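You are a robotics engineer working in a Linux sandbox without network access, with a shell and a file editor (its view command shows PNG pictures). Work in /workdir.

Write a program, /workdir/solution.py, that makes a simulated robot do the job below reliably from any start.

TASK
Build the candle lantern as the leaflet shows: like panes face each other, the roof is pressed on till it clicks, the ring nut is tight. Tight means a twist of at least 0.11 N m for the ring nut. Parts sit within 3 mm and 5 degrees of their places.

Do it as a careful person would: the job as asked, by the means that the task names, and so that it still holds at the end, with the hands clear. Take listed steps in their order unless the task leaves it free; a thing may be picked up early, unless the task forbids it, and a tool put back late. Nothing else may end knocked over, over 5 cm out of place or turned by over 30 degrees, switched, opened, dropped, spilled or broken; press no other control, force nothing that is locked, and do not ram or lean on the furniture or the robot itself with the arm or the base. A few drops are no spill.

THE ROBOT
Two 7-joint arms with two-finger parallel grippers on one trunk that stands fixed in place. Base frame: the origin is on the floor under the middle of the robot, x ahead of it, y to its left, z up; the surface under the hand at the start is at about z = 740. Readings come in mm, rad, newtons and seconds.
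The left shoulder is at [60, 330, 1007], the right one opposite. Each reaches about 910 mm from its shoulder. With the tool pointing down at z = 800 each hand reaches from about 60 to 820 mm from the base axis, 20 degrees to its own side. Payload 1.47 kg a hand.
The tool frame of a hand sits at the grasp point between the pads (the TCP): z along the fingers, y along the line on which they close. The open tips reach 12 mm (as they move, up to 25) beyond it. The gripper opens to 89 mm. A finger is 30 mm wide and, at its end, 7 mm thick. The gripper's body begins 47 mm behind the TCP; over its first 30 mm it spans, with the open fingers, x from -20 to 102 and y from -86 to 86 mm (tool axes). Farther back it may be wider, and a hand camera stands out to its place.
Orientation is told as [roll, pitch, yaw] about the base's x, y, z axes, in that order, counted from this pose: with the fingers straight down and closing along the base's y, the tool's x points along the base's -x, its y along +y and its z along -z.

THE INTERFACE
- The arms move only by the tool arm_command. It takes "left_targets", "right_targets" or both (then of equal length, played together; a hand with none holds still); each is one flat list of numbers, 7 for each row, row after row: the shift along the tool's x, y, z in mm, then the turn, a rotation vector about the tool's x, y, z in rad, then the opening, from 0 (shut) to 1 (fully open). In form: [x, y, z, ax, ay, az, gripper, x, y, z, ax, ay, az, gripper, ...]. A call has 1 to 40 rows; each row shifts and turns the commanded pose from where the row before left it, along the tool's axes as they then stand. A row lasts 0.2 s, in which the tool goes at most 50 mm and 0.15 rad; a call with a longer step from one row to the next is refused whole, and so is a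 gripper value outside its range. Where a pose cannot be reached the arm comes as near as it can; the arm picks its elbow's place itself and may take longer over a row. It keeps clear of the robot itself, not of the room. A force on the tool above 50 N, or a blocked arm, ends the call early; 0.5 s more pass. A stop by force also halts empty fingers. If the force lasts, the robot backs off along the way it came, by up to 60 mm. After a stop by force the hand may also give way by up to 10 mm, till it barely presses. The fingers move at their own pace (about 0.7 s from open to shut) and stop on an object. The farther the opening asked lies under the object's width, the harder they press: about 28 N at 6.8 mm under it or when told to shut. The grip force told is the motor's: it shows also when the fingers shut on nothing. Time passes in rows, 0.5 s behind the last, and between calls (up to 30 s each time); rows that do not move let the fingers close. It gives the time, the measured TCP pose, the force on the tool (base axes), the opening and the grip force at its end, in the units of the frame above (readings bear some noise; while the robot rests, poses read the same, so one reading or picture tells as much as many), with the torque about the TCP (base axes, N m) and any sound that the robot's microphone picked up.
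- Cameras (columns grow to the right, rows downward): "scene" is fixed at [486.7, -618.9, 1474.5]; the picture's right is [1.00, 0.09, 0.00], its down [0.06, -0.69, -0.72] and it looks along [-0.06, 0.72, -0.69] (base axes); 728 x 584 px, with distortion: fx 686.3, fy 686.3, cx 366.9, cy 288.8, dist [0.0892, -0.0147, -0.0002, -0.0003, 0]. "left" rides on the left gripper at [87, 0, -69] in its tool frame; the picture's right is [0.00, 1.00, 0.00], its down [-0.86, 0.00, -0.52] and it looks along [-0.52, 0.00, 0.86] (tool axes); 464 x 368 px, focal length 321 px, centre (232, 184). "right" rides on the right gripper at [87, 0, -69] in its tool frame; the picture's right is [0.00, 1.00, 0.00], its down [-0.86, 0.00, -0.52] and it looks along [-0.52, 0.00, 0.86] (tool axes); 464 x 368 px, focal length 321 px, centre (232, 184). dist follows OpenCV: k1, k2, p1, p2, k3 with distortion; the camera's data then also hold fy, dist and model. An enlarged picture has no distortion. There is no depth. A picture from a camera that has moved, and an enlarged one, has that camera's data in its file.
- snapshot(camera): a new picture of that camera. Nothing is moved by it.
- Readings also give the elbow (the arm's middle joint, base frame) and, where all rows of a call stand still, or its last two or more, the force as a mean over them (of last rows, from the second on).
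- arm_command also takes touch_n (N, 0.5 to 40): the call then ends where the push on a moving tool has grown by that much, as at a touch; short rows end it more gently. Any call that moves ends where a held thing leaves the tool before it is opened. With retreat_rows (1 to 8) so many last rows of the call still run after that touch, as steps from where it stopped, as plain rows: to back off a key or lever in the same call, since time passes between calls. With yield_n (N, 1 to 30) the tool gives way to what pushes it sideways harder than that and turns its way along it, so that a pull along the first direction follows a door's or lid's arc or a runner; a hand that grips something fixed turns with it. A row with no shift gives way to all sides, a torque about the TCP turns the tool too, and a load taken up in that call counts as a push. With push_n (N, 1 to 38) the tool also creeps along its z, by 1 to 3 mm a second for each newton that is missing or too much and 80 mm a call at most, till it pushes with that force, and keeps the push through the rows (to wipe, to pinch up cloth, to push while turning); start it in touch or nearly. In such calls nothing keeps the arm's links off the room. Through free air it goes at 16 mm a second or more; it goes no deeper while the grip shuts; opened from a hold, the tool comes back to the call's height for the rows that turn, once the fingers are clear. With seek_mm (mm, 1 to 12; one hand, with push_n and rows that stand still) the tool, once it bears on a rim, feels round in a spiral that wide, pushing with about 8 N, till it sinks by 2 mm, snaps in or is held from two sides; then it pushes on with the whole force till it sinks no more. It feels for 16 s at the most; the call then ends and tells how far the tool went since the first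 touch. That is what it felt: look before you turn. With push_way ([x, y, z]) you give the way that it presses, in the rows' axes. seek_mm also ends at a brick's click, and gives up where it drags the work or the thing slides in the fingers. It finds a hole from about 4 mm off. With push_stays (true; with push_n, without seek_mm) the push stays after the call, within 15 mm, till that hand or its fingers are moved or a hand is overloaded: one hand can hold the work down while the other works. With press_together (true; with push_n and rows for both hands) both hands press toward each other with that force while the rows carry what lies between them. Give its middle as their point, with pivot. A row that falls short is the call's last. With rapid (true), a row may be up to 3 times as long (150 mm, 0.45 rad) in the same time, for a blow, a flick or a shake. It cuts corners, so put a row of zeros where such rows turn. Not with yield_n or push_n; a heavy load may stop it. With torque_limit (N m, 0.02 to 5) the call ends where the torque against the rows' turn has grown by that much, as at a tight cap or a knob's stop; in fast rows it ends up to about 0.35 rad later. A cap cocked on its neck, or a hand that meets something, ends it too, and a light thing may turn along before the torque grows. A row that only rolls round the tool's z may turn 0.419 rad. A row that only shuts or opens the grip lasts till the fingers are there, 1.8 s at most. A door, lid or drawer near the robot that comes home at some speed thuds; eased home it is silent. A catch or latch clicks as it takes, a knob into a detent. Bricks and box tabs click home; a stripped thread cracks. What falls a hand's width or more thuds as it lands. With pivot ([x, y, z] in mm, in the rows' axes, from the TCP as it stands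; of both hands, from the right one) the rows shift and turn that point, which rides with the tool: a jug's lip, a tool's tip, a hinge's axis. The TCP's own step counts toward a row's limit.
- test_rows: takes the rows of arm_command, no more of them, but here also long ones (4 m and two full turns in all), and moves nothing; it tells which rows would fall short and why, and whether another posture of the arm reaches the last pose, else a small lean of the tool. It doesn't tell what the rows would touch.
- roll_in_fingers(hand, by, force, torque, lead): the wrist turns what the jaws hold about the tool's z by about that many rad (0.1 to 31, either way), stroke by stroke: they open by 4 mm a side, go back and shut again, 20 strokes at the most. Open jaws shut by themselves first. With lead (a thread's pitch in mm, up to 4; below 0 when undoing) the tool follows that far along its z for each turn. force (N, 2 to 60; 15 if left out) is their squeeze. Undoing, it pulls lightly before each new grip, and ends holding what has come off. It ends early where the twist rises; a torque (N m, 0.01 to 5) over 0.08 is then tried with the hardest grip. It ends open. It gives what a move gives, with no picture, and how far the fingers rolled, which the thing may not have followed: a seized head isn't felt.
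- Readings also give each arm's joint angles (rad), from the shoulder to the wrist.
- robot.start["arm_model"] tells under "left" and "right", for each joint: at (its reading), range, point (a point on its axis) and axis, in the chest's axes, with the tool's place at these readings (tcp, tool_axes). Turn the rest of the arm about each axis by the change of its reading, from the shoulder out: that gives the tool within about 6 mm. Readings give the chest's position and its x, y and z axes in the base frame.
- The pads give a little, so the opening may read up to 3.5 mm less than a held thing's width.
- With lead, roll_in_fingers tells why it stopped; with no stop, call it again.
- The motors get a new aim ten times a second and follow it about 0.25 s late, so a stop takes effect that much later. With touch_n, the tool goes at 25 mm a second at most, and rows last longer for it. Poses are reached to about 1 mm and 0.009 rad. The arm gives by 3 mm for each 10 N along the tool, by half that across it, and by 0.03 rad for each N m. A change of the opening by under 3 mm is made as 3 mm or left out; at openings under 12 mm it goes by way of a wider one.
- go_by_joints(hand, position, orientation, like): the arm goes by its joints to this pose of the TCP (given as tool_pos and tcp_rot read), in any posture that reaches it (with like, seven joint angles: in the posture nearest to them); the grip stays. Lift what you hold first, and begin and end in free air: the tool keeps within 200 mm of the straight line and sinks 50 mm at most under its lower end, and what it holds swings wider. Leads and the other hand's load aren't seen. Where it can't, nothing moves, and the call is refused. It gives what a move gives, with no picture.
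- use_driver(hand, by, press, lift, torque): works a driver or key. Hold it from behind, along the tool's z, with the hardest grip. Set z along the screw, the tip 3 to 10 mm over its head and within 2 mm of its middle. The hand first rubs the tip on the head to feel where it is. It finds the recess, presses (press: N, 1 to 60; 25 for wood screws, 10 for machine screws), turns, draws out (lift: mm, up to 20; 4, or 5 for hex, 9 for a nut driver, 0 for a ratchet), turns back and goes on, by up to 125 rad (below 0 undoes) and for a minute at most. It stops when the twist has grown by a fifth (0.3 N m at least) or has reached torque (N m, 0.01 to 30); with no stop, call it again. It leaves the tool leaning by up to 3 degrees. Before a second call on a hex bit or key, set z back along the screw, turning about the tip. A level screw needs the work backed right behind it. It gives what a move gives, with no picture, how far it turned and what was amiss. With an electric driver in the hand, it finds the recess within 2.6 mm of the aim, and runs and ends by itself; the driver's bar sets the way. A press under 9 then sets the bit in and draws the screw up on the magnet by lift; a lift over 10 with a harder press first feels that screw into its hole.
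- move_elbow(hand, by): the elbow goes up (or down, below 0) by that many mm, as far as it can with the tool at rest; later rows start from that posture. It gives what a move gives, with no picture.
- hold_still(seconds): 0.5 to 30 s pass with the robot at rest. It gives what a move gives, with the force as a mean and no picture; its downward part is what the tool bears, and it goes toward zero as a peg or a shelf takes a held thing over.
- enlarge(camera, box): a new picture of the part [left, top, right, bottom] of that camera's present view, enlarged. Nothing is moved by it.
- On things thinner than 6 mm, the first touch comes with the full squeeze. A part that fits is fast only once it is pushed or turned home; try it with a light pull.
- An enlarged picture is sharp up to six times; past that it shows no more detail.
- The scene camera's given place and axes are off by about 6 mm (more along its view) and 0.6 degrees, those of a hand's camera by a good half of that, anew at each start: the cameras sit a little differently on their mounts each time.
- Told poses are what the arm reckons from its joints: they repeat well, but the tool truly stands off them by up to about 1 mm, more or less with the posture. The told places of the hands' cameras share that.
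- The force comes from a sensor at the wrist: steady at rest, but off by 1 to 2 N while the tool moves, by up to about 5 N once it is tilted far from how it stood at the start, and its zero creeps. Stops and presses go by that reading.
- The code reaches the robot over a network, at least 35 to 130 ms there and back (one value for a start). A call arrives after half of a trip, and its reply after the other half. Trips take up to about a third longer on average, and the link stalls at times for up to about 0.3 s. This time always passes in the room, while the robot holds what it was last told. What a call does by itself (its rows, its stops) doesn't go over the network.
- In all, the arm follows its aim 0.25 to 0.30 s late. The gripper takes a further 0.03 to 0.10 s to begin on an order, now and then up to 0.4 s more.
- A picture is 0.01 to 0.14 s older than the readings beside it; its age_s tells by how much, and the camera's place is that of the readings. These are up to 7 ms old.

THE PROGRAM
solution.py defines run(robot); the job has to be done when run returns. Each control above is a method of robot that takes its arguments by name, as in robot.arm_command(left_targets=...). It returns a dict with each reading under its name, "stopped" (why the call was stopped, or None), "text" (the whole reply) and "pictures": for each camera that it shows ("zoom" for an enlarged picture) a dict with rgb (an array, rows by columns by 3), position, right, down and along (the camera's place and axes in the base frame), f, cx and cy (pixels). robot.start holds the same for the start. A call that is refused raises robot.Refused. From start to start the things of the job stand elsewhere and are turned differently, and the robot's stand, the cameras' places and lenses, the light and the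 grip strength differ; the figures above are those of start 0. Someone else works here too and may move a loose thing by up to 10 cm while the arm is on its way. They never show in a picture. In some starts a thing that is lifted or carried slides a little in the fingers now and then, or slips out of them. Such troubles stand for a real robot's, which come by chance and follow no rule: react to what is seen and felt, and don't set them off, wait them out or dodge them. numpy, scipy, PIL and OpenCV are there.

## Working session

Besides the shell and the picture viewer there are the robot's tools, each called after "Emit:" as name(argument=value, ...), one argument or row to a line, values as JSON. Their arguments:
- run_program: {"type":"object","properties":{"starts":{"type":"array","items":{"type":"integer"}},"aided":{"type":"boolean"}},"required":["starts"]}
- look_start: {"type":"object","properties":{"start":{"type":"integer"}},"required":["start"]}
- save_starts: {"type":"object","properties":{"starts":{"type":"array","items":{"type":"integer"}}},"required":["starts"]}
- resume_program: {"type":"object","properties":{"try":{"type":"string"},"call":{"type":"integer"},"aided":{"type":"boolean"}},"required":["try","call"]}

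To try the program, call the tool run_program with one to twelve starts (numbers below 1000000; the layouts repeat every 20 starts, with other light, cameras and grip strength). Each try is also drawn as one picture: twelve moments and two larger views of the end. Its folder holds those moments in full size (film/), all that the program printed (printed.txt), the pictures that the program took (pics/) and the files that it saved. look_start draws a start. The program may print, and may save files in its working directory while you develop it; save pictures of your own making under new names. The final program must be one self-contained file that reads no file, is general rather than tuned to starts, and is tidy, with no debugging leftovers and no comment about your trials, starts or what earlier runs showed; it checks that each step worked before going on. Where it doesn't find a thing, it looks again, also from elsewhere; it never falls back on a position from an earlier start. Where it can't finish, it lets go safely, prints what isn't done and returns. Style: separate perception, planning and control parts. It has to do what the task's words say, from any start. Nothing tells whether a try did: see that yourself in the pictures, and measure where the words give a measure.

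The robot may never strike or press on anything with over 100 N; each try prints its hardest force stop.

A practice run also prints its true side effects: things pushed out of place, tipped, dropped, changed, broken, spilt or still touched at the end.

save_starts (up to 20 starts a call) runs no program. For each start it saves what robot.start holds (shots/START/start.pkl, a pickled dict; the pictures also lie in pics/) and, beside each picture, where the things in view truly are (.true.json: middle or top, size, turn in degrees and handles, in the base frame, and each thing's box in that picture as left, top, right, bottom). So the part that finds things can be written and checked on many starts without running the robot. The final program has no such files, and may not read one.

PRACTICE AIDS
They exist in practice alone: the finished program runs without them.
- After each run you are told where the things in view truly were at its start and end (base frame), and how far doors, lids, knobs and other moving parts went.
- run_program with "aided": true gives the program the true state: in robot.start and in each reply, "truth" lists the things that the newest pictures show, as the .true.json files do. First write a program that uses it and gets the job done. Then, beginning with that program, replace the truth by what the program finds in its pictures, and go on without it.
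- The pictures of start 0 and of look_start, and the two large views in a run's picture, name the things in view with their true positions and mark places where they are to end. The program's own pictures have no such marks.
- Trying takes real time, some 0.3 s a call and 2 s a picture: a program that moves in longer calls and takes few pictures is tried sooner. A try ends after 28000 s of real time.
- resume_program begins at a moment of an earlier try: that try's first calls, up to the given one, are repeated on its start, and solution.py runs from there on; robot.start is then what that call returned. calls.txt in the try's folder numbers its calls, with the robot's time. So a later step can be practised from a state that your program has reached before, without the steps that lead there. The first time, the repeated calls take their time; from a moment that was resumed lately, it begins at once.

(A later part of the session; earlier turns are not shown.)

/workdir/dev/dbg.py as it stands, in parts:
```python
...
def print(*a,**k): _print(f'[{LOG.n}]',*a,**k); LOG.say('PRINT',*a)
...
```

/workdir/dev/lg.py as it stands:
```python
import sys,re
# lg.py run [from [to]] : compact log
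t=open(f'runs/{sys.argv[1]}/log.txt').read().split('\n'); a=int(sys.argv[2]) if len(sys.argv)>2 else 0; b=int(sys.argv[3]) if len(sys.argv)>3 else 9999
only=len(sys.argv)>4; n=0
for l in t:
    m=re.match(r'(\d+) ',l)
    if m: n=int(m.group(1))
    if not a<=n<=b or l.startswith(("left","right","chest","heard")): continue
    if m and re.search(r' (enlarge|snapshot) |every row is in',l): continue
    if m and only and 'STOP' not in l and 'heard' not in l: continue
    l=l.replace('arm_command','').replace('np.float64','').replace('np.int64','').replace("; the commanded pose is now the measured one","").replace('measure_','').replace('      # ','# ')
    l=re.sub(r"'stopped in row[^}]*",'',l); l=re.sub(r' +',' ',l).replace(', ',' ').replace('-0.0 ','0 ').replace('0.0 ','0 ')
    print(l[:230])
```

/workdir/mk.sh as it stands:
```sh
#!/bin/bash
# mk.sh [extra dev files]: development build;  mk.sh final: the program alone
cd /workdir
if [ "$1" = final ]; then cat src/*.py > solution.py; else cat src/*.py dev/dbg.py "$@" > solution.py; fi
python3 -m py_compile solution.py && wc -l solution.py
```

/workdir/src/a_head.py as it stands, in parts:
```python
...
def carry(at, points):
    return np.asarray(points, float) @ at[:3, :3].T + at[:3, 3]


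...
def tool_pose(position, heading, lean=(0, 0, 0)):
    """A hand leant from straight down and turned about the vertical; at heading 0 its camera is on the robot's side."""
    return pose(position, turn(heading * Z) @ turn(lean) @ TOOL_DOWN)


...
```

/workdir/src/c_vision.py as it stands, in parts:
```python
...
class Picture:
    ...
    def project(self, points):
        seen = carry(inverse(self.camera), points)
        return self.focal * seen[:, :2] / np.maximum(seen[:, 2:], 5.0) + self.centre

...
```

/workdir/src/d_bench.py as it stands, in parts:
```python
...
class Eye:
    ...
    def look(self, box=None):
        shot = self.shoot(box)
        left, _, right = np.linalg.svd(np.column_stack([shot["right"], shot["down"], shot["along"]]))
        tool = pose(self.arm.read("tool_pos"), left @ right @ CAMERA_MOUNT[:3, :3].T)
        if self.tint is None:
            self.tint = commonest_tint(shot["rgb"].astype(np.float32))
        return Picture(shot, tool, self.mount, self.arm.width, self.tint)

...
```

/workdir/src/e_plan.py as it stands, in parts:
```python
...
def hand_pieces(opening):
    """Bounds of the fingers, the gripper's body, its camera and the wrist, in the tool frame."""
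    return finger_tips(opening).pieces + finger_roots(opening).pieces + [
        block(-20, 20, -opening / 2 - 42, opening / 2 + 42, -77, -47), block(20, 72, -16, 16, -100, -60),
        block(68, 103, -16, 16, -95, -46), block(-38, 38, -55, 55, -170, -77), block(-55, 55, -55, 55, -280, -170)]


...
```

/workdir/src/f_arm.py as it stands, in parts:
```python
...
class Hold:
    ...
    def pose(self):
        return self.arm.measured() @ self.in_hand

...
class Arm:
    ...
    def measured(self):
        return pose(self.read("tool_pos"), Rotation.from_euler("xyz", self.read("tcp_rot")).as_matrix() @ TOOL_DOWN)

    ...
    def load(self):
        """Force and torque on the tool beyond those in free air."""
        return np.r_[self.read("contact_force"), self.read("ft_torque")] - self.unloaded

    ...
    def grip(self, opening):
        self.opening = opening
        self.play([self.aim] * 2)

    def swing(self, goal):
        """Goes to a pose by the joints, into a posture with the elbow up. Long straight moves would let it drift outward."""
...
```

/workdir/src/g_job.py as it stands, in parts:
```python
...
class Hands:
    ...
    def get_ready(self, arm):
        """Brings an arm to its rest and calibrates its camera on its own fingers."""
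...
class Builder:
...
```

Emit:
run_program(
  starts=[4,17,19,0,6,12,13,16],
  aided=true,
)

```text
start 4: the program ran to its end; ended at 780 s after 459 calls; force stops 0; side effects: none; picture: runs/023_start4/film.png
truly, at the start (base frame, mm): lantern frame middle [455.0, 30.0, 794.0], turned 66.0 degrees; votive cup middle [530.0, -114.0, 754.0], turned -38.0 degrees; votive candle middle [295.0, 150.0, 767.0], turned 75.0 degrees; orange glass pane middle [474.0, 288.0, 792.0], turned 0.0 degrees; green glass pane middle [474.0, 184.0, 792.0], turned 0.0 degrees; orange glass pane middle [474.0, 236.0, 792.0], turned 0.0 degrees; green glass pane middle [474.0, 132.0, 792.0], turned 0.0 degrees; copper cowl middle [433.0, -282.0, 746.0], turned -3.0 degrees; lantern roof middle [349.0, -155.0, 778.0], turned 70.0 degrees; ring nut middle [331.0, 19.0, 748.0], turned -32.0 degrees
truly, at the end (base frame, mm): lantern frame middle [461.0, 31.0, 794.0], turned 55.0 degrees; orange glass pane middle [498.0, 5.0, 798.0], turned -125.0 degrees; green glass pane middle [435.0, -6.0, 798.0], turned -35.0 degrees; orange glass pane middle [423.0, 59.0, 798.0], turned 55.0 degrees; copper cowl middle [461.0, 31.0, 902.0], turned 24.0 degrees; lantern roof middle [461.0, 31.0, 878.0], turned 55.0 degrees; ring nut middle [461.0, 31.0, 930.0], turned -2.0 degrees
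[35] Looking again, as the fingers closed to 31.6 mm, not on the cup.
[267] Looking again, as the fingers met something on their way to the nut.
[295] Looking again, as the fingers met something on their way to the nut.
[453] The ring nut is tightened to 0.23 N m. 0.5667341227369889 11
[459] The lantern is built.

start 17: the program ran to its end; ended at 410 s after 312 calls; force stops 0; side effects: none; picture: runs/023_start17/film.png
truly, at the start (base frame, mm): lantern frame middle [502.0, 75.0, 794.0], turned 125.0 degrees; votive cup middle [368.0, 302.0, 754.0], turned -169.0 degrees; votive candle middle [620.0, 238.0, 767.0], turned 1.0 degrees; orange glass pane middle [474.0, 338.0, 792.0], turned 0.0 degrees; green glass pane middle [474.0, 234.0, 792.0], turned 0.0 degrees; orange glass pane middle [474.0, 286.0, 792.0], turned 0.0 degrees; green glass pane middle [474.0, 182.0, 792.0], turned 0.0 degrees; copper cowl middle [313.0, -76.0, 746.0], turned 38.0 degrees; lantern roof middle [560.0, -156.0, 778.0], turned 119.0 degrees; ring nut middle [384.0, 88.0, 748.0], turned -28.0 degrees; leaflet middle [770.0, 64.0, 873.0], turned -91.0 degrees
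truly, at the end (base frame, mm): lantern frame middle [500.0, 76.0, 794.0], turned 124.0 degrees; orange glass pane middle [526.0, 38.0, 798.0], turned -146.0 degrees; green glass pane middle [462.0, 50.0, 798.0], turned 125.0 degrees; orange glass pane middle [474.0, 114.0, 798.0], turned -146.0 degrees; copper cowl middle [500.0, 76.0, 902.0], turned 12.0 degrees; lantern roof middle [500.0, 76.0, 878.0], turned 124.0 degrees; ring nut middle [384.0, 88.0, 748.0], turned -28.0 degrees
[222] Looking again, as the fingers met something on their way to the nut.
[250] Looking again, as the fingers met something on their way to the nut.
[278] Looking again, as the fingers met something on their way to the nut.
[306] Stopped, as the fingers met something on their way to the nut.
[312] Not done: nut.

start 19: the program ran to its end; ended at 406 s after 297 calls; force stops 0; side effects: none; picture: runs/023_start19/film.png
truly, at the start (base frame, mm): lantern frame middle [437.0, -159.0, 794.0], turned 177.0 degrees; votive cup middle [415.0, 339.0, 754.0], turned -48.0 degrees; votive candle middle [237.0, 16.0, 767.0], turned -1.0 degrees; orange glass pane middle [424.0, 238.0, 792.0], turned 0.0 degrees; green glass pane middle [424.0, 134.0, 792.0], turned 0.0 degrees; orange glass pane middle [424.0, 186.0, 792.0], turned 0.0 degrees; green glass pane middle [424.0, 82.0, 792.0], turned 0.0 degrees; copper cowl middle [415.0, -8.0, 746.0], turned -158.0 degrees; lantern roof middle [300.0, -317.0, 778.0], turned 89.0 degrees; ring nut middle [330.0, -166.0, 748.0], turned -109.0 degrees; leaflet middle [703.0, 46.0, 873.0], turned -85.0 degrees
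truly, at the end (base frame, mm): lantern frame middle [436.0, -158.0, 794.0], turned 177.0 degrees; orange glass pane middle [439.0, -112.0, 798.0], turned -3.0 degrees; orange glass pane middle [434.0, -205.0, 798.0], turned -3.0 degrees; green glass pane middle [390.0, -155.0, 798.0], turned -93.0 degrees; copper cowl middle [437.0, -159.0, 902.0], turned 164.0 degrees; lantern roof middle [436.0, -158.0, 878.0], turned 177.0 degrees; ring nut middle [330.0, -166.0, 748.0], turned -109.0 degrees
[207] Looking again, as the fingers met something on their way to the nut.
[235] Looking again, as the fingers met something on their way to the nut.
[263] Looking again, as the fingers met something on their way to the nut.
[291] Stopped, as the fingers met something on their way to the nut.
[297] Not done: nut.

start 0: the program ran to its end; ended at 527 s after 297 calls; force stops 0; side effects: none; picture: runs/023_start0/film.png
truly, at the start (base frame, mm): lantern frame middle [506.0, 11.0, 794.0], turned 123.0 degrees; votive cup middle [387.0, 96.0, 754.0], turned -173.0 degrees; votive candle middle [357.0, 21.0, 767.0], turned 155.0 degrees; orange glass pane middle [474.0, 288.0, 792.0], turned 0.0 degrees; green glass pane middle [474.0, 184.0, 792.0], turned 0.0 degrees; orange glass pane middle [474.0, 236.0, 792.0], turned 0.0 degrees; green glass pane middle [474.0, 132.0, 792.0], turned 0.0 degrees; copper cowl middle [334.0, -99.0, 746.0], turned 159.0 degrees; lantern roof middle [455.0, -146.0, 778.0], turned 173.0 degrees; ring nut middle [303.0, -190.0, 748.0], turned -139.0 degrees; leaflet middle [771.0, -38.0, 873.0], turned -73.0 degrees
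truly, at the end (base frame, mm): lantern frame middle [505.0, 11.0, 794.0], turned 121.0 degrees; votive cup middle [505.0, 12.0, 760.0], turned -171.0 degrees; votive candle middle [505.0, 11.0, 776.0], turned 157.0 degrees; orange glass pane middle [529.0, -29.0, 798.0], turned -149.0 degrees; green glass pane middle [467.0, -13.0, 798.0], turned 121.0 degrees; green glass pane middle [544.0, 35.0, 798.0], turned 121.0 degrees; copper cowl middle [506.0, 12.0, 902.0], turned 131.0 degrees; lantern roof middle [505.0, 11.0, 878.0], turned 121.0 degrees; ring nut middle [505.0, 11.0, 930.0], turned -103.0 degrees
[291] The ring nut is tightened to 0.22 N m. 0.08049801771699094 10
[297] The lantern is built.

start 6: the program ran to its end; ended at 542 s after 301 calls; force stops 0; side effects: none; picture: runs/023_start6/film.png
truly, at the start (base frame, mm): lantern frame middle [443.0, -34.0, 794.0], turned 170.0 degrees; votive cup middle [339.0, 108.0, 754.0], turned -108.0 degrees; votive candle middle [391.0, 295.0, 767.0], turned -77.0 degrees; orange glass pane middle [424.0, 238.0, 792.0], turned 0.0 degrees; green glass pane middle [424.0, 134.0, 792.0], turned 0.0 degrees; orange glass pane middle [424.0, 186.0, 792.0], turned 0.0 degrees; green glass pane middle [424.0, 82.0, 792.0], turned 0.0 degrees; copper cowl middle [368.0, -379.0, 746.0], turned -91.0 degrees; lantern roof middle [462.0, -247.0, 778.0], turned 12.0 degrees; ring nut middle [237.0, 160.0, 748.0], turned 178.0 degrees; leaflet middle [730.0, 1.0, 873.0], turned -102.0 degrees
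truly, at the end (base frame, mm): lantern frame middle [441.0, -34.0, 794.0], turned 169.0 degrees; votive cup middle [442.0, -35.0, 760.0], turned -119.0 degrees; votive candle middle [442.0, -35.0, 776.0], turned 2.0 degrees; orange glass pane middle [396.0, -27.0, 798.0], turned 79.0 degrees; green glass pane middle [450.0, 11.0, 798.0], turned -11.0 degrees; copper cowl middle [441.0, -35.0, 902.0], turned -26.0 degrees; lantern roof middle [441.0, -34.0, 878.0], turned 79.0 degrees; ring nut middle [441.0, -34.0, 930.0], turned 155.0 degrees
[295] The ring nut is tightened to 0.24 N m. 0.870540140848675 10
[301] The lantern is built.

start 12: the program ran to its end; ended at 795 s after 479 calls; force stops 0; side effects: none; picture: runs/023_start12/film.png
truly, at the start (base frame, mm): lantern frame middle [626.0, 151.0, 794.0], turned -94.0 degrees; votive cup middle [694.0, 304.0, 754.0], turned 153.0 degrees; votive candle middle [403.0, 310.0, 767.0], turned -60.0 degrees; orange glass pane middle [574.0, 388.0, 792.0], turned 0.0 degrees; green glass pane middle [574.0, 284.0, 792.0], turned 0.0 degrees; orange glass pane middle [574.0, 336.0, 792.0], turned 0.0 degrees; green glass pane middle [574.0, 232.0, 792.0], turned 0.0 degrees; copper cowl middle [403.0, -65.0, 746.0], turned 15.0 degrees; lantern roof middle [693.0, -106.0, 778.0], turned 24.0 degrees; ring nut middle [491.0, -83.0, 748.0], turned -99.0 degrees
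truly, at the end (base frame, mm): lantern frame middle [624.0, 151.0, 794.0], turned -95.0 degrees; votive candle middle [624.0, 151.0, 776.0], turned -33.0 degrees; orange glass pane middle [579.0, 154.0, 798.0], turned -95.0 degrees; green glass pane middle [620.0, 105.0, 798.0], turned 175.0 degrees; orange glass pane middle [671.0, 147.0, 798.0], turned -95.0 degrees; green glass pane middle [629.0, 197.0, 798.0], turned -4.0 degrees; copper cowl middle [625.0, 151.0, 902.0], turned 85.0 degrees; lantern roof middle [624.0, 151.0, 878.0], turned 175.0 degrees; ring nut middle [624.0, 151.0, 930.0], turned -83.0 degrees
[49] Looking again, as the fingers closed to 30.8 mm, not on the cup.
[159] Looking again, as the part slipped out of the fingers.
[473] The ring nut is tightened to 0.23 N m. -0.0221811962172751 10
[479] The lantern is built.

start 13: the program ran to its end; ended at 602 s after 357 calls; force stops 0; side effects: none; picture: runs/023_start13/film.png
truly, at the start (base frame, mm): lantern frame middle [545.0, -22.0, 794.0], turned -85.0 degrees; votive cup middle [361.0, 21.0, 754.0], turned 113.0 degrees; votive candle middle [340.0, 261.0, 767.0], turned -110.0 degrees; orange glass pane middle [524.0, 238.0, 792.0], turned 0.0 degrees; green glass pane middle [524.0, 134.0, 792.0], turned 0.0 degrees; orange glass pane middle [524.0, 186.0, 792.0], turned 0.0 degrees; green glass pane middle [524.0, 82.0, 792.0], turned 0.0 degrees; copper cowl middle [421.0, -163.0, 746.0], turned 112.0 degrees; lantern roof middle [583.0, -248.0, 778.0], turned 100.0 degrees; ring nut middle [443.0, -289.0, 748.0], turned 12.0 degrees; leaflet middle [808.0, -51.0, 873.0], turned -99.0 degrees
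truly, at the end (base frame, mm): lantern frame middle [545.0, -23.0, 794.0], turned -86.0 degrees; votive cup middle [545.0, -23.0, 760.0], turned 86.0 degrees; votive candle middle [545.0, -23.0, 776.0], turned -164.0 degrees; orange glass pane middle [499.0, -27.0, 798.0], turned 94.0 degrees; green glass pane middle [549.0, -69.0, 798.0], turned 4.0 degrees; orange glass pane middle [591.0, -20.0, 798.0], turned 94.0 degrees; green glass pane middle [542.0, 23.0, 798.0], turned 4.0 degrees; copper cowl middle [545.0, -23.0, 902.0], turned 71.0 degrees; lantern roof middle [545.0, -23.0, 878.0], turned -176.0 degrees; ring nut middle [545.0, -23.0, 930.0], turned -104.0 degrees
[35] Looking again, as the fingers closed to 30.8 mm, not on the cup.
[148] Looking again, as the part slipped out of the fingers.
[351] The ring nut is tightened to 0.27 N m. 0.8580360518964198 10
[357] The lantern is built.

start 16: the program ran to its end; ended at 711 s after 396 calls; force stops 0; side effects: none; picture: runs/023_start16/film.png
truly, at the start (base frame, mm): lantern frame middle [553.0, -12.0, 794.0], turned -70.0 degrees; votive cup middle [406.0, -162.0, 754.0], turned 113.0 degrees; votive candle middle [394.0, 139.0, 767.0], turned -56.0 degrees; orange glass pane middle [474.0, 238.0, 792.0], turned 0.0 degrees; green glass pane middle [474.0, 134.0, 792.0], turned 0.0 degrees; orange glass pane middle [474.0, 186.0, 792.0], turned 0.0 degrees; green glass pane middle [474.0, 82.0, 792.0], turned 0.0 degrees; copper cowl middle [358.0, 50.0, 746.0], turned 21.0 degrees; lantern roof middle [559.0, -230.0, 778.0], turned 108.0 degrees; ring nut middle [313.0, -261.0, 748.0], turned -34.0 degrees; leaflet middle [756.0, -138.0, 873.0], turned -89.0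 degrees
truly, at the end (base frame, mm): lantern frame middle [542.0, -8.0, 794.0], turned -78.0 degrees; votive cup middle [542.0, -8.0, 760.0], turned -135.0 degrees; votive candle middle [542.0, -8.0, 776.0], turned -44.0 degrees; green glass pane middle [533.0, 37.0, 798.0], turned 12.0 degrees; copper cowl middle [543.0, -8.0, 902.0], turned 92.0 degrees; lantern roof middle [542.0, -8.0, 878.0], turned 102.0 degrees; ring nut middle [542.0, -8.0, 930.0], turned 149.0 degrees
[35] Looking again, as the part slipped out of the fingers.
[92] Looking again, as the lantern is not seen where it was.
[390] The ring nut is tightened to 0.22 N m. 0.6717636487027221 10
[396] The lantern is built.
```

```bash
cd /workdir; python3 dev/lg.py 023_start4 26 36; echo; python3 dev/lg.py 023_start13 26 36; echo; python3 dev/lg.py 023_start17 212 223; python3 dev/lg.py 023_start19 197 208
```

```text
# SURVEY [454. 31. 794.] True True [('cup' 528 -113 754) ('candle' 294 149 767) ('roof' 346 -156 768) ('cowl' 431 -281 746) ('nut' 330 21 748) ('green pane' 474 133 792) ('green pane' 474 185 792) ('orange pane' 474 237 792) ('ora
# ===== cup cpu 3
# PLAN cup right>right wound 1.0/1.2 room 22/27
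30 37.5 go_by_joints Rx0 [527.6 -113.1 878.4] [0 0.004 -0.527] F[0.1 0.1 0.1] T[-0.01 0.01 0.01] w88.4/0.1 q[0.4 0 0 -2.2]
31 38.6 Rx2 [527.7 -113.1 853.4] [0 0.002 -0.527] F[-0.1 0.1 0.4] T[-0.02 -0.03 0.01] w57.6/0.1 q[0.4 0 0 -2.2]
# fit thing brass q0.99 n174 d[-0.11 0.09 0.1 ] r[ 0. -0. 0.] at[ 529.86 -113.46 740.1 ] yaw0.0
33 39.7 Rx2 [529.2 -113.6 822.9] [0 0.004 -0.527] F[0.1 0.2 0.2] T[-0.02 0.01 0.01] w57.6/0.1 q[0.4 0 0 -2.2]
34 42.5 {'touch_n': 5.0} Rx11 [530.2 -113.4 773.2] [0 0.002 -0.527] F[-0.1 0.1 0.4] T[-0.01 -0.03 0.01] w57.6/0 q[0.4 0 0 -2.2]
35 43.7 Rx2 [530.1 -113.4 773.2] [0 0.002 -0.527] F[-0.2 0 0.3] T[0.01 -0.03 0.0] w31.6/0 q[0.4 0 0 -2.2]
# PRINT Looking again as the fingers closed to 31.6 mm not on the cup.
36 44.7 Lx2 [339.8 459.9 1019.8] [0 0.25 0.7] F[0.5 0.4 0.1] T[-0.05 0.08 0.0] w88.8/0.1 q[-0.1 -0.3 0 -2.8]

26 28.2 go_by_joints Rx0 [339.5 -460.3 1019.7] [0 0.248 -0.696] F[0.3 0.1 0.7] T[-0.01 0.02 0.02] w88.4/0 q[-0.1 -0.3 0 -2.8]
# PLAN cup left>left wound 1.3/0.7 room 60/31
30 31.1 go_by_joints Lx0 [360.4 20.8 878.3] [0.002 0 0.52] F[0.5 -0.3 -0.3] T[0.05 0.08 0.0] w88.8/0 q[0.7 0.1 0 -1.8]
31 33.0 Lx2 [360.7 20.5 853.4] [0.002 0 0.52] F[0.2 -0.4 -0.2] T[0.07 0.03 0.0] w57.6/0.1 q[0.7 0.1 0 -1.8]
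# fit thing brass q0.99 n176 d[-0.15 -0.03 0.36] r[-0. -0. 0.] at[360.02 20.25 740.36] yaw0.0
33 34.1 Lx2 [360.1 20.3 823.9] [0.002 0 0.522] F[0.1 -0.5 -0.3] T[0.08 0.02 0.0] w57.6/0 q[0.7 0.1 0 -1.8]
34 36.9 {'touch_n': 5.0} Lx11 [360 20.1 773.7] [0.002 0 0.522] F[0 -0.4 -0.2] T[0.06 0.01 0.0] w57.6/0.1 q[0.7 0.1 0 -1.8]
35 38.3 Lx2 [359.9 20.1 773.5] [0.002 0 0.522] F[0.1 -0.3 -0.2] T[0.06 0.02 -0.01] w30.8/0 q[0.7 0.1 0 -1.8]
# PRINT Looking again as the fingers closed to 30.8 mm not on the cup.
36 39.3 Lx2 [359.9 20.1 773.5] [0.002 0 0.522] F[0 -0.3 0.0] T[0.06 0 0.0] w30.8/0.1 q[0.7 0.1 0 -1.8]

212 278.6 Rx2 [500.1 76.1 919.5] [0 -0.007 -0.976] F[0.5 -0.5 -0.2] T[0.07 0.07 0.0] w70.3/0 q[0.7 0.1 0 -1.4]
# ===== nut cpu 6
213 280 Rx3 [499.8 75.6 954.1] [0 -0.007 -0.976] F[0.3 -0.5 -0.2] T[0.07 0.05 -0.01] w70.3/0.1 q[0.7 0.1 0 -1.4]
214 283.2 go_by_joints Rx0 [340.8 -459.6 1019.8] [0 0.252 -0.702] F[0.5 -0.5 0.1] T[0.07 0.07 -0.01] w70.3/0 q[-0.1 -0.3 0 -2.8]
# PLAN nut left>right wound 1.7/1.1 room 0/60
218 285.7 go_by_joints Lx0 [381.8 90.4 887.0] [0 -0.002 -0.263] F[0.3 0.5 -0.6] T[-0.05 0.06 0.01] w18.2/0 q[1.0 -0.4 -0.1 -2.7]
219 286.9 Lx3 [382.9 90.4 845.6] [0 0.003 -0.262] F[-0.2 0.4 -0.6] T[-0.03 -0.02 0.01] w59.1/0 q[1.0 -0.4 0 -2.8]
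# fit thing brass q0.87 n296 d[ 0.95 -0.15 -1.8 ] r[-0. 0. -1.49] at[393.87 108.02 751.8 ] yaw-28.1
221 288.0 Lx2 [383.8 91.9 813.7] [-0.002 0 -0.29] F[-0.4 0.8 -0.3] T[-0.1 -0.04 0.01] w59.1/0 q[1.0 -0.4 0 -2.8]
222 290.5 {'touch_n': 5.0} Lx11 [382.8 91.9 777.1] [-0.004 -0.004 -0.288] F[-0.3 0.6 -0.3] T[-0.06 -0.02 0.01] w59.1/0.1 q[1.0 -0.3 0.1 -2.9] STOP stopped in row 10 (left hand): touch
# PRINT Looking again as the fingers met something on their way to the nut.
223 291.5 Lx2 [383.1 91.8 777.3] [-0.004 -0.002 -0.288] F[-0.8 0.7 0.0] T[-0.05 -0.09 0.03] w59.1/0.1 q[1.0 -0.3 0.1 -2.9]
197 274.8 Rx2 [437.3 -158.0 921.0] [0.002 0.002 -1.628] F[0.3 0.5 0.0] T[-0.07 0.03 -0.01] w69.5/0.1 q[0.5 -0.1 0 -1.1]
# ===== nut cpu 6
198 276.0 Rx2 [436.5 -158.8 946.1] [0.002 0.002 -1.628] F[0.3 0.4 -0.2] T[-0.05 0.04 -0.02] w69.5/0 q[0.5 -0.1 0 -1.1]
199 278.8 go_by_joints Rx0 [340.2 -460.2 1020.6] [-0.002 0.248 -0.705] F[0.3 0.1 0.2] T[-0.04 0.03 -0.02] w69.5/0.1 q[-0.1 -0.3 0 -2.8]
# PLAN nut left>right wound 0.8/1.1 room 0/60
203 281.4 go_by_joints Rx0 [332.4 -164.4 910.2] [-0.004 -0.002 -0.003] F[0 0.4 -0.2] T[-0.07 0 -0.02] w69.5/0.2 q[0.8 -0.2 -0.1 -2.5]
204 282.9 Rx4 [332.0 -164.5 846.3] [0 -0.002 -0.003] F[0.2 0.1 0.0] T[-0.01 0.03 -0.01] w54.8/0.1 q[0.8 -0.3 -0.1 -2.5]
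# fit thing brass q0.97 n244 d[ 0.31 -0.01 -0.63] r[ 0. -0. -2.78] at[ 351.76 -171.88 752.97] yaw-109.3
206 284.1 Rx2 [333.9 -164.5 815.8] [0 -0.004 -0.049] F[0.1 0.2 -0.1] T[-0.04 0.01 -0.02] w47.5/0.1 q[0.8 -0.3 -0.1 -2.5]
207 286.9 {'touch_n': 5.0} Rx11 [333.5 -164.5 775.5] [0.001 -0.005 -0.051] F[-1.1 -0.5 1.7] T[-0.01 -0.15 -0.09] w47.5/0.1 q[0.8 -0.3 -0.1 -2.5] STOP stopped in row 11 (right hand): touch
# PRINT Looking again as the fingers met something on their way to the nut.
208 287.9 Lx2 [339.8 460.2 1020.0] [-0.002 0.251 0.698] F[0.1 0.1 0.0] T[-0.03 0.03 -0.01] w18.0/0 q[-0.1 -0.3 0 -2.8]
```

```bash
cd /workdir && cat > dev/e20.py <<'EOF'
def _run(robot):
    b=Builder(robot); L,R=b.hands.arms
    for a in (L,R): b.hands.get_ready(a)
    L.swing(tool_pose((400,170,1050),0.0-np.pi/2*0,(0,0,0))@pose(axes=np.eye(3)))
    L.swing(tool_pose((400,190,1000),np.pi/2,(0,-1.03,0)))
    for k,(h,o) in enumerate(((-0.0,45.),(-np.pi/2,45.),(-np.pi/2,16.),(-np.pi/2,88.))):
        R.swing(tool_pose((400,-130,950),h)); R.grip(o); R.grip(o)
        p=L.eye.look(); im=(255*(np.clip(p.rgb,0,255)/255)**.7).astype(np.uint8); im=cv2.resize(im,None,fx=2,fy=2)
        for piece in hand_pieces(R.width):
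            px=p.project(carry(R.measured(),piece))*2+.5; cv2.polylines(im,[cv2.convexHull(px.astype(np.int32))],True,(0,255,255),1)
        cv2.imwrite(f'hand{k}.png',im[:,:,::-1]); _pk.dump((p.camera,p.focal,p.centre,R.measured(),R.width,p.rgb.astype(np.uint8)),open(f'hand{k}.pk','wb'))
EOF
./mk.sh dev/e20.py
```

```text
1758 solution.py
```

Emit:
run_program(
  starts=[0],
)

```text
start 0: the program ran to its end; ended at 31 s after 30 calls; force stops 0; side effects: none; picture: runs/024_start0/film.png
truly, at the start (base frame, mm): lantern frame middle [506.0, 11.0, 794.0], turned 123.0 degrees; votive cup middle [387.0, 96.0, 754.0], turned -173.0 degrees; votive candle middle [357.0, 21.0, 767.0], turned 155.0 degrees; orange glass pane middle [474.0, 288.0, 792.0], turned 0.0 degrees; green glass pane middle [474.0, 184.0, 792.0], turned 0.0 degrees; orange glass pane middle [474.0, 236.0, 792.0], turned 0.0 degrees; green glass pane middle [474.0, 132.0, 792.0], turned 0.0 degrees; copper cowl middle [334.0, -99.0, 746.0], turned 159.0 degrees; lantern roof middle [455.0, -146.0, 778.0], turned 173.0 degrees; ring nut middle [303.0, -190.0, 748.0], turned -139.0 degrees; leaflet middle [771.0, -38.0, 873.0], turned -73.0 degrees
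truly, at the end (base frame, mm): lantern frame middle [506.0, 11.0, 794.0], turned 123.0 degrees; votive cup middle [387.0, 96.0, 754.0], turned -173.0 degrees; votive candle middle [357.0, 21.0, 767.0], turned 155.0 degrees; orange glass pane middle [474.0, 288.0, 792.0], turned 0.0 degrees; green glass pane middle [474.0, 184.0, 792.0], turned 0.0 degrees; orange glass pane middle [474.0, 236.0, 792.0], turned 0.0 degrees; green glass pane middle [474.0, 132.0, 792.0], turned 0.0 degrees; copper cowl middle [334.0, -99.0, 746.0], turned 159.0 degrees; lantern roof middle [455.0, -146.0, 778.0], turned 173.0 degrees; ring nut middle [303.0, -190.0, 748.0], turned -139.0 degrees; leaflet middle [771.0, -38.0, 873.0], turned -73.0 degrees
```

```bash
cd /workdir && python3 - <<'EOF'
import cv2,numpy as np
ims=[cv2.imread(f'runs/024_start0/hand{k}.png') for k in range(4)]
cv2.imwrite('view/hand.jpg',np.vstack([np.hstack([ims[0][:560,150:800],ims[1][:560,150:800]]),np.hstack([ims[2][:560,150:800],ims[3][:560,150:800]])]))
EOF
```

```text
(no output)
```

View /workdir/view/hand.jpg

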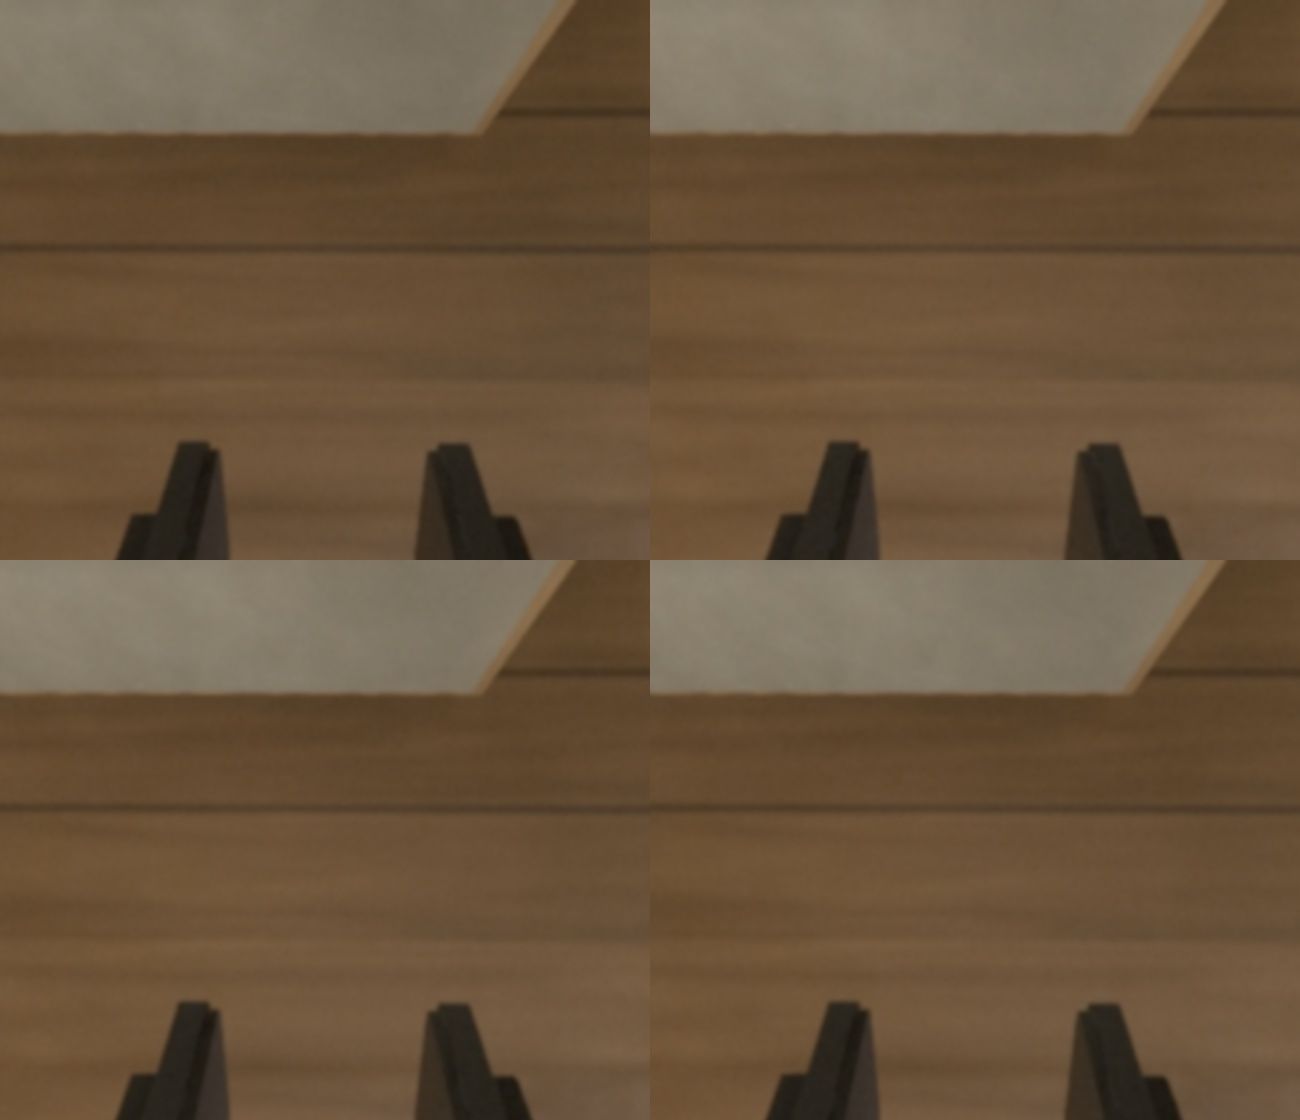

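```bash
cd /workdir && sed -i 's/L.swing(tool_pose((400,190,1000),np.pi\/2,(0,-1.03,0)))/L.swing(tool_pose((450,150,950),-np.pi\/2,(0,-1.03,0)))/; /0.0-np.pi/d; s/(400,-130,950),h/(450,-130,930),h/' dev/e20.py && ./mk.sh dev/e20.py
```

```text
1757 solution.py
```

Emit:
run_program(
  starts=[0],
  aided=true,
)

```text
start 0: the program ran to its end; ended at 30 s after 29 calls; force stops 0; side effects: none; picture: runs/025_start0/film.png
truly, at the start (base frame, mm): lantern frame middle [506.0, 11.0, 794.0], turned 123.0 degrees; votive cup middle [387.0, 96.0, 754.0], turned -173.0 degrees; votive candle middle [357.0, 21.0, 767.0], turned 155.0 degrees; orange glass pane middle [474.0, 288.0, 792.0], turned 0.0 degrees; green glass pane middle [474.0, 184.0, 792.0], turned 0.0 degrees; orange glass pane middle [474.0, 236.0, 792.0], turned 0.0 degrees; green glass pane middle [474.0, 132.0, 792.0], turned 0.0 degrees; copper cowl middle [334.0, -99.0, 746.0], turned 159.0 degrees; lantern roof middle [455.0, -146.0, 778.0], turned 173.0 degrees; ring nut middle [303.0, -190.0, 748.0], turned -139.0 degrees; leaflet middle [771.0, -38.0, 873.0], turned -73.0 degrees
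truly, at the end (base frame, mm): lantern frame middle [506.0, 11.0, 794.0], turned 123.0 degrees; votive cup middle [387.0, 96.0, 754.0], turned -173.0 degrees; votive candle middle [357.0, 21.0, 767.0], turned 155.0 degrees; orange glass pane middle [474.0, 288.0, 792.0], turned 0.0 degrees; green glass pane middle [474.0, 184.0, 792.0], turned 0.0 degrees; orange glass pane middle [474.0, 236.0, 792.0], turned 0.0 degrees; green glass pane middle [474.0, 132.0, 792.0], turned 0.0 degrees; copper cowl middle [334.0, -99.0, 746.0], turned 159.0 degrees; lantern roof middle [455.0, -146.0, 778.0], turned 173.0 degrees; ring nut middle [303.0, -190.0, 748.0], turned -139.0 degrees; leaflet middle [771.0, -38.0, 873.0], turned -73.0 degrees
```

```bash
cd /workdir && python3 - <<'EOF'
import cv2,numpy as np
ims=[cv2.imread(f'runs/025_start0/hand{k}.png') for k in range(4)]
cv2.imwrite('view/hand.jpg',np.vstack([np.hstack([ims[0][:560,190:740],ims[1][:560,190:740]]),np.hstack([ims[2][:560,190:740],ims[3][:560,190:740]])]))
EOF
```

```text
(no output)
```

View /workdir/view/hand.jpg

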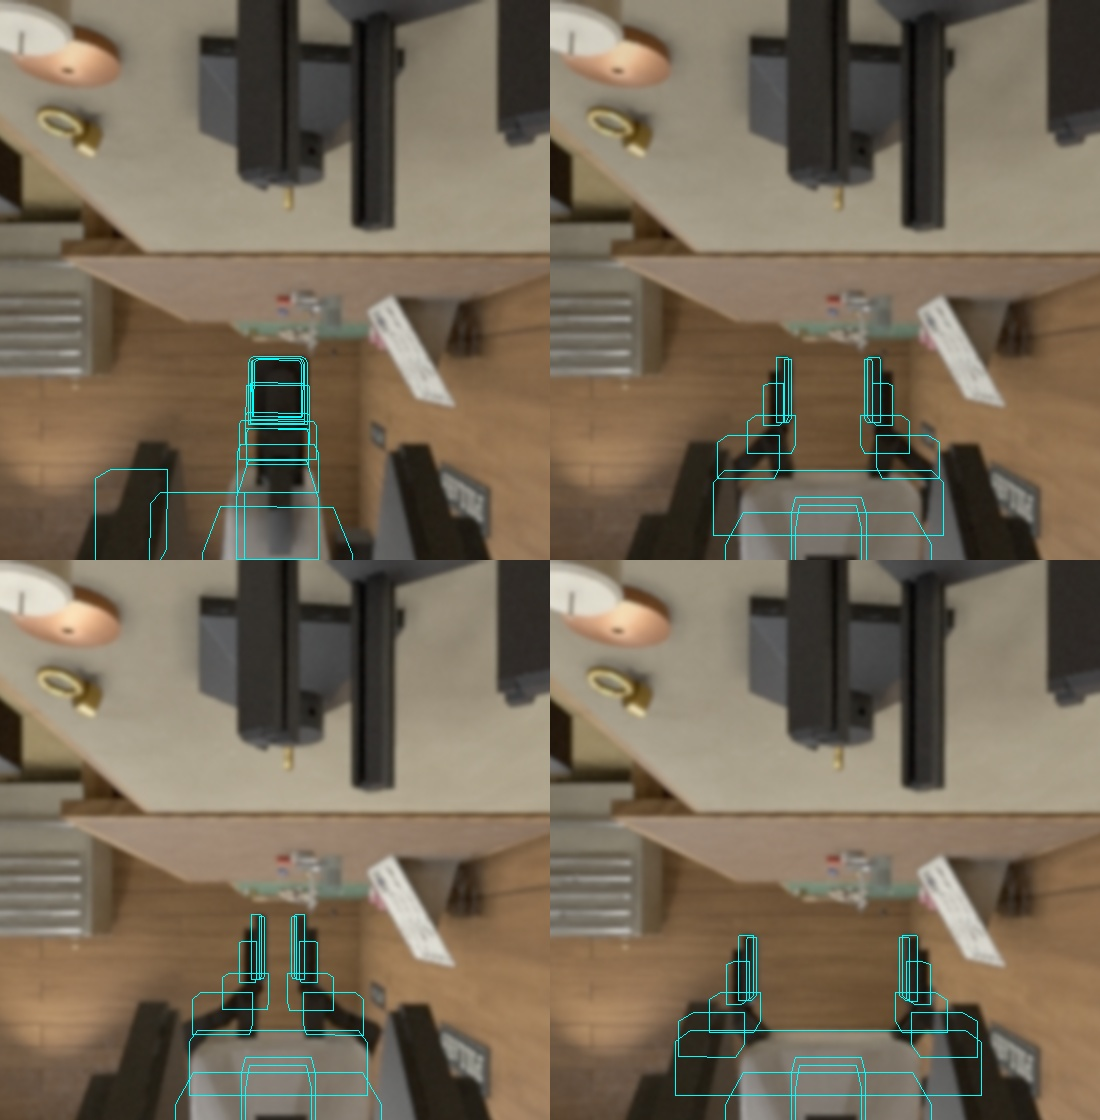

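```bash
cd /workdir && sed -i 's/(450,150,950)/(450,190,1110)/; s/,(-np.pi\/2,16.),(-np.pi\/2,88.)//' dev/e20.py && ./mk.sh dev/e20.py
```

```text
1757 solution.py
```

Emit:
run_program(
  starts=[0],
  aided=true,
)

```text
start 0: the program ran to its end; ended at 25 s after 21 calls; force stops 0; side effects: none; picture: runs/026_start0/film.png
truly, at the start (base frame, mm): lantern frame middle [506.0, 11.0, 794.0], turned 123.0 degrees; votive cup middle [387.0, 96.0, 754.0], turned -173.0 degrees; votive candle middle [357.0, 21.0, 767.0], turned 155.0 degrees; orange glass pane middle [474.0, 288.0, 792.0], turned 0.0 degrees; green glass pane middle [474.0, 184.0, 792.0], turned 0.0 degrees; orange glass pane middle [474.0, 236.0, 792.0], turned 0.0 degrees; green glass pane middle [474.0, 132.0, 792.0], turned 0.0 degrees; copper cowl middle [334.0, -99.0, 746.0], turned 159.0 degrees; lantern roof middle [455.0, -146.0, 778.0], turned 173.0 degrees; ring nut middle [303.0, -190.0, 748.0], turned -139.0 degrees; leaflet middle [771.0, -38.0, 873.0], turned -73.0 degrees
truly, at the end (base frame, mm): lantern frame middle [506.0, 11.0, 794.0], turned 123.0 degrees; votive candle middle [357.0, 21.0, 767.0], turned 155.0 degrees; orange glass pane middle [474.0, 288.0, 792.0], turned 0.0 degrees; green glass pane middle [474.0, 184.0, 792.0], turned 0.0 degrees; orange glass pane middle [474.0, 236.0, 792.0], turned 0.0 degrees; green glass pane middle [474.0, 132.0, 792.0], turned 0.0 degrees; copper cowl middle [334.0, -99.0, 746.0], turned 159.0 degrees; lantern roof middle [455.0, -146.0, 778.0], turned 173.0 degrees; ring nut middle [303.0, -190.0, 748.0], turned -139.0 degrees; leaflet middle [771.0, -38.0, 873.0], turned -73.0 degrees
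```

```bash
cd /workdir && python3 - <<'EOF'
import cv2,numpy as np
ims=[cv2.imread(f'runs/026_start0/hand{k}.png') for k in range(2)]
cv2.imwrite('view/hand.jpg',cv2.resize(np.hstack([ims[0][:600,240:640],ims[1][:600,270:670]])[::-1,::-1],None,fx=1.4,fy=1.4))
EOF
```

```text
(no output)
```

View /workdir/view/hand.jpg

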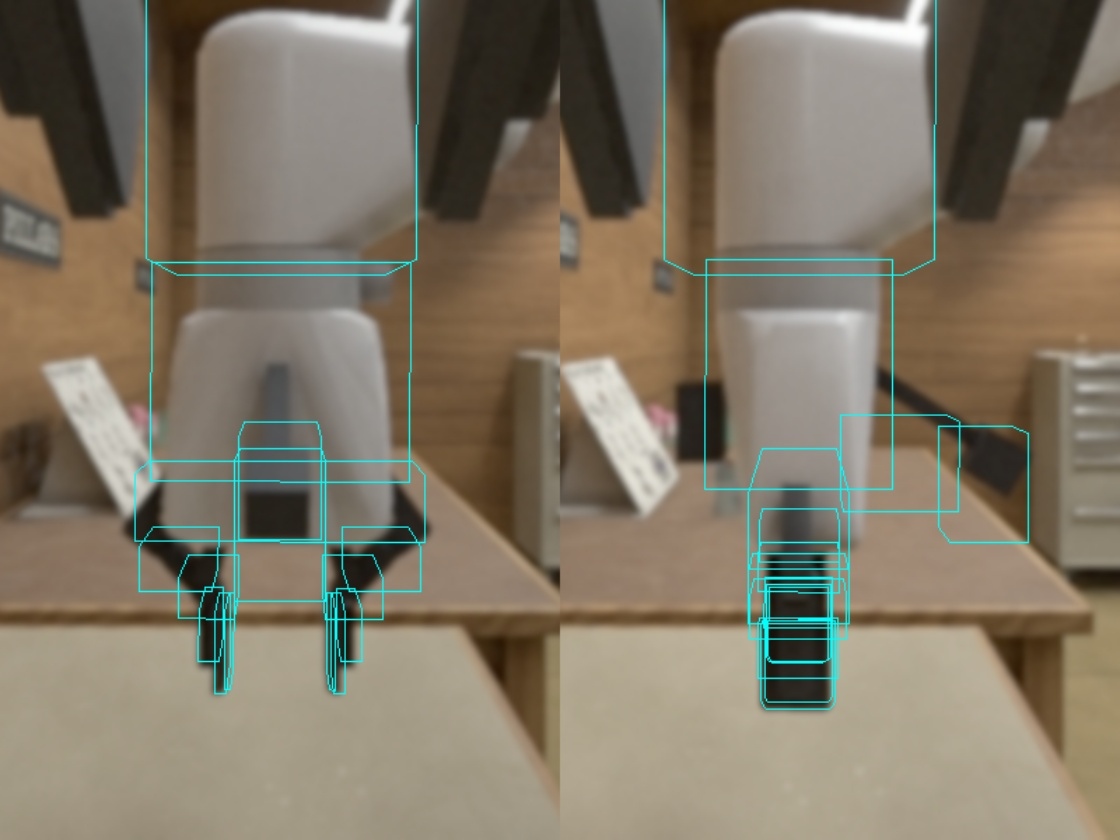

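```bash
cd /workdir && python3 - <<'EOF'
import pickle,numpy as np,cv2
def back(k,xy,axis):
    cam,f,c,tool,w,rgb=pickle.load(open(f'runs/026_start0/hand{k}.pk','rb'))
    T=np.linalg.inv(tool)@cam
    for name,(x,y) in xy.items():
        i=799-x/1.4; col=(240+i if k==0 else 270+i-400); row=599-y/1.4
        r=T[:3,:3]@np.r_[(np.array([col,row])/2-.25-c)/f,1]; p=T[:3,3]-r*T[axis,3]/r[axis]; print(name,p.round(0))
back(0,dict(box_out_low=(678,460),box_out_high=(678,382),body_back=(722,320),body_front=(878,320),body_front_low=(866,540),cam_low=(1010,495),cam_out=(1028,470),cam_top=(990,430),strut=(880,368),wrist_top=(790,12),wrist_side=(925,215),wrist_side0=(880,250)),1)
back(1,dict(knuckle=(124,528),knuckle2=(432,528),body=(162,500),body2=(392,500),body_top=(185,315)),0)
cam,f,c,tool,w,rgb=pickle.load(open(f'runs/026_start0/hand0.pk','rb')); print(w)
cv2.imwrite('view/hand.jpg',cv2.resize((255*(rgb[90:210,160:300]/255.)**.55).astype(np.uint8)[::-1,::-1,::-1],None,fx=4,fy=4,interpolation=cv2.INTER_CUBIC))
EOF
```

```text
box_out_low [-56.   0. -80.]
box_out_high [ -56.    0. -116.]
body_back [ -36.    0. -145.]
body_front [  37.    0. -145.]
body_front_low [ 32.   0. -43.]
cam_low [ 99.   0. -64.]
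cam_out [108.   0. -75.]
cam_top [ 90.   0. -94.]
strut [  38.    0. -123.]
wrist_top [  -4.    0. -289.]
wrist_side [  59.    0. -195.]
wrist_side0 [  38.    0. -178.]
knuckle [  0.  72. -48.]
knuckle2 [  0. -71. -48.]
body [  0.  55. -61.]
body2 [  0. -53. -61.]
body_top [   0.   44. -147.]
44.9
```

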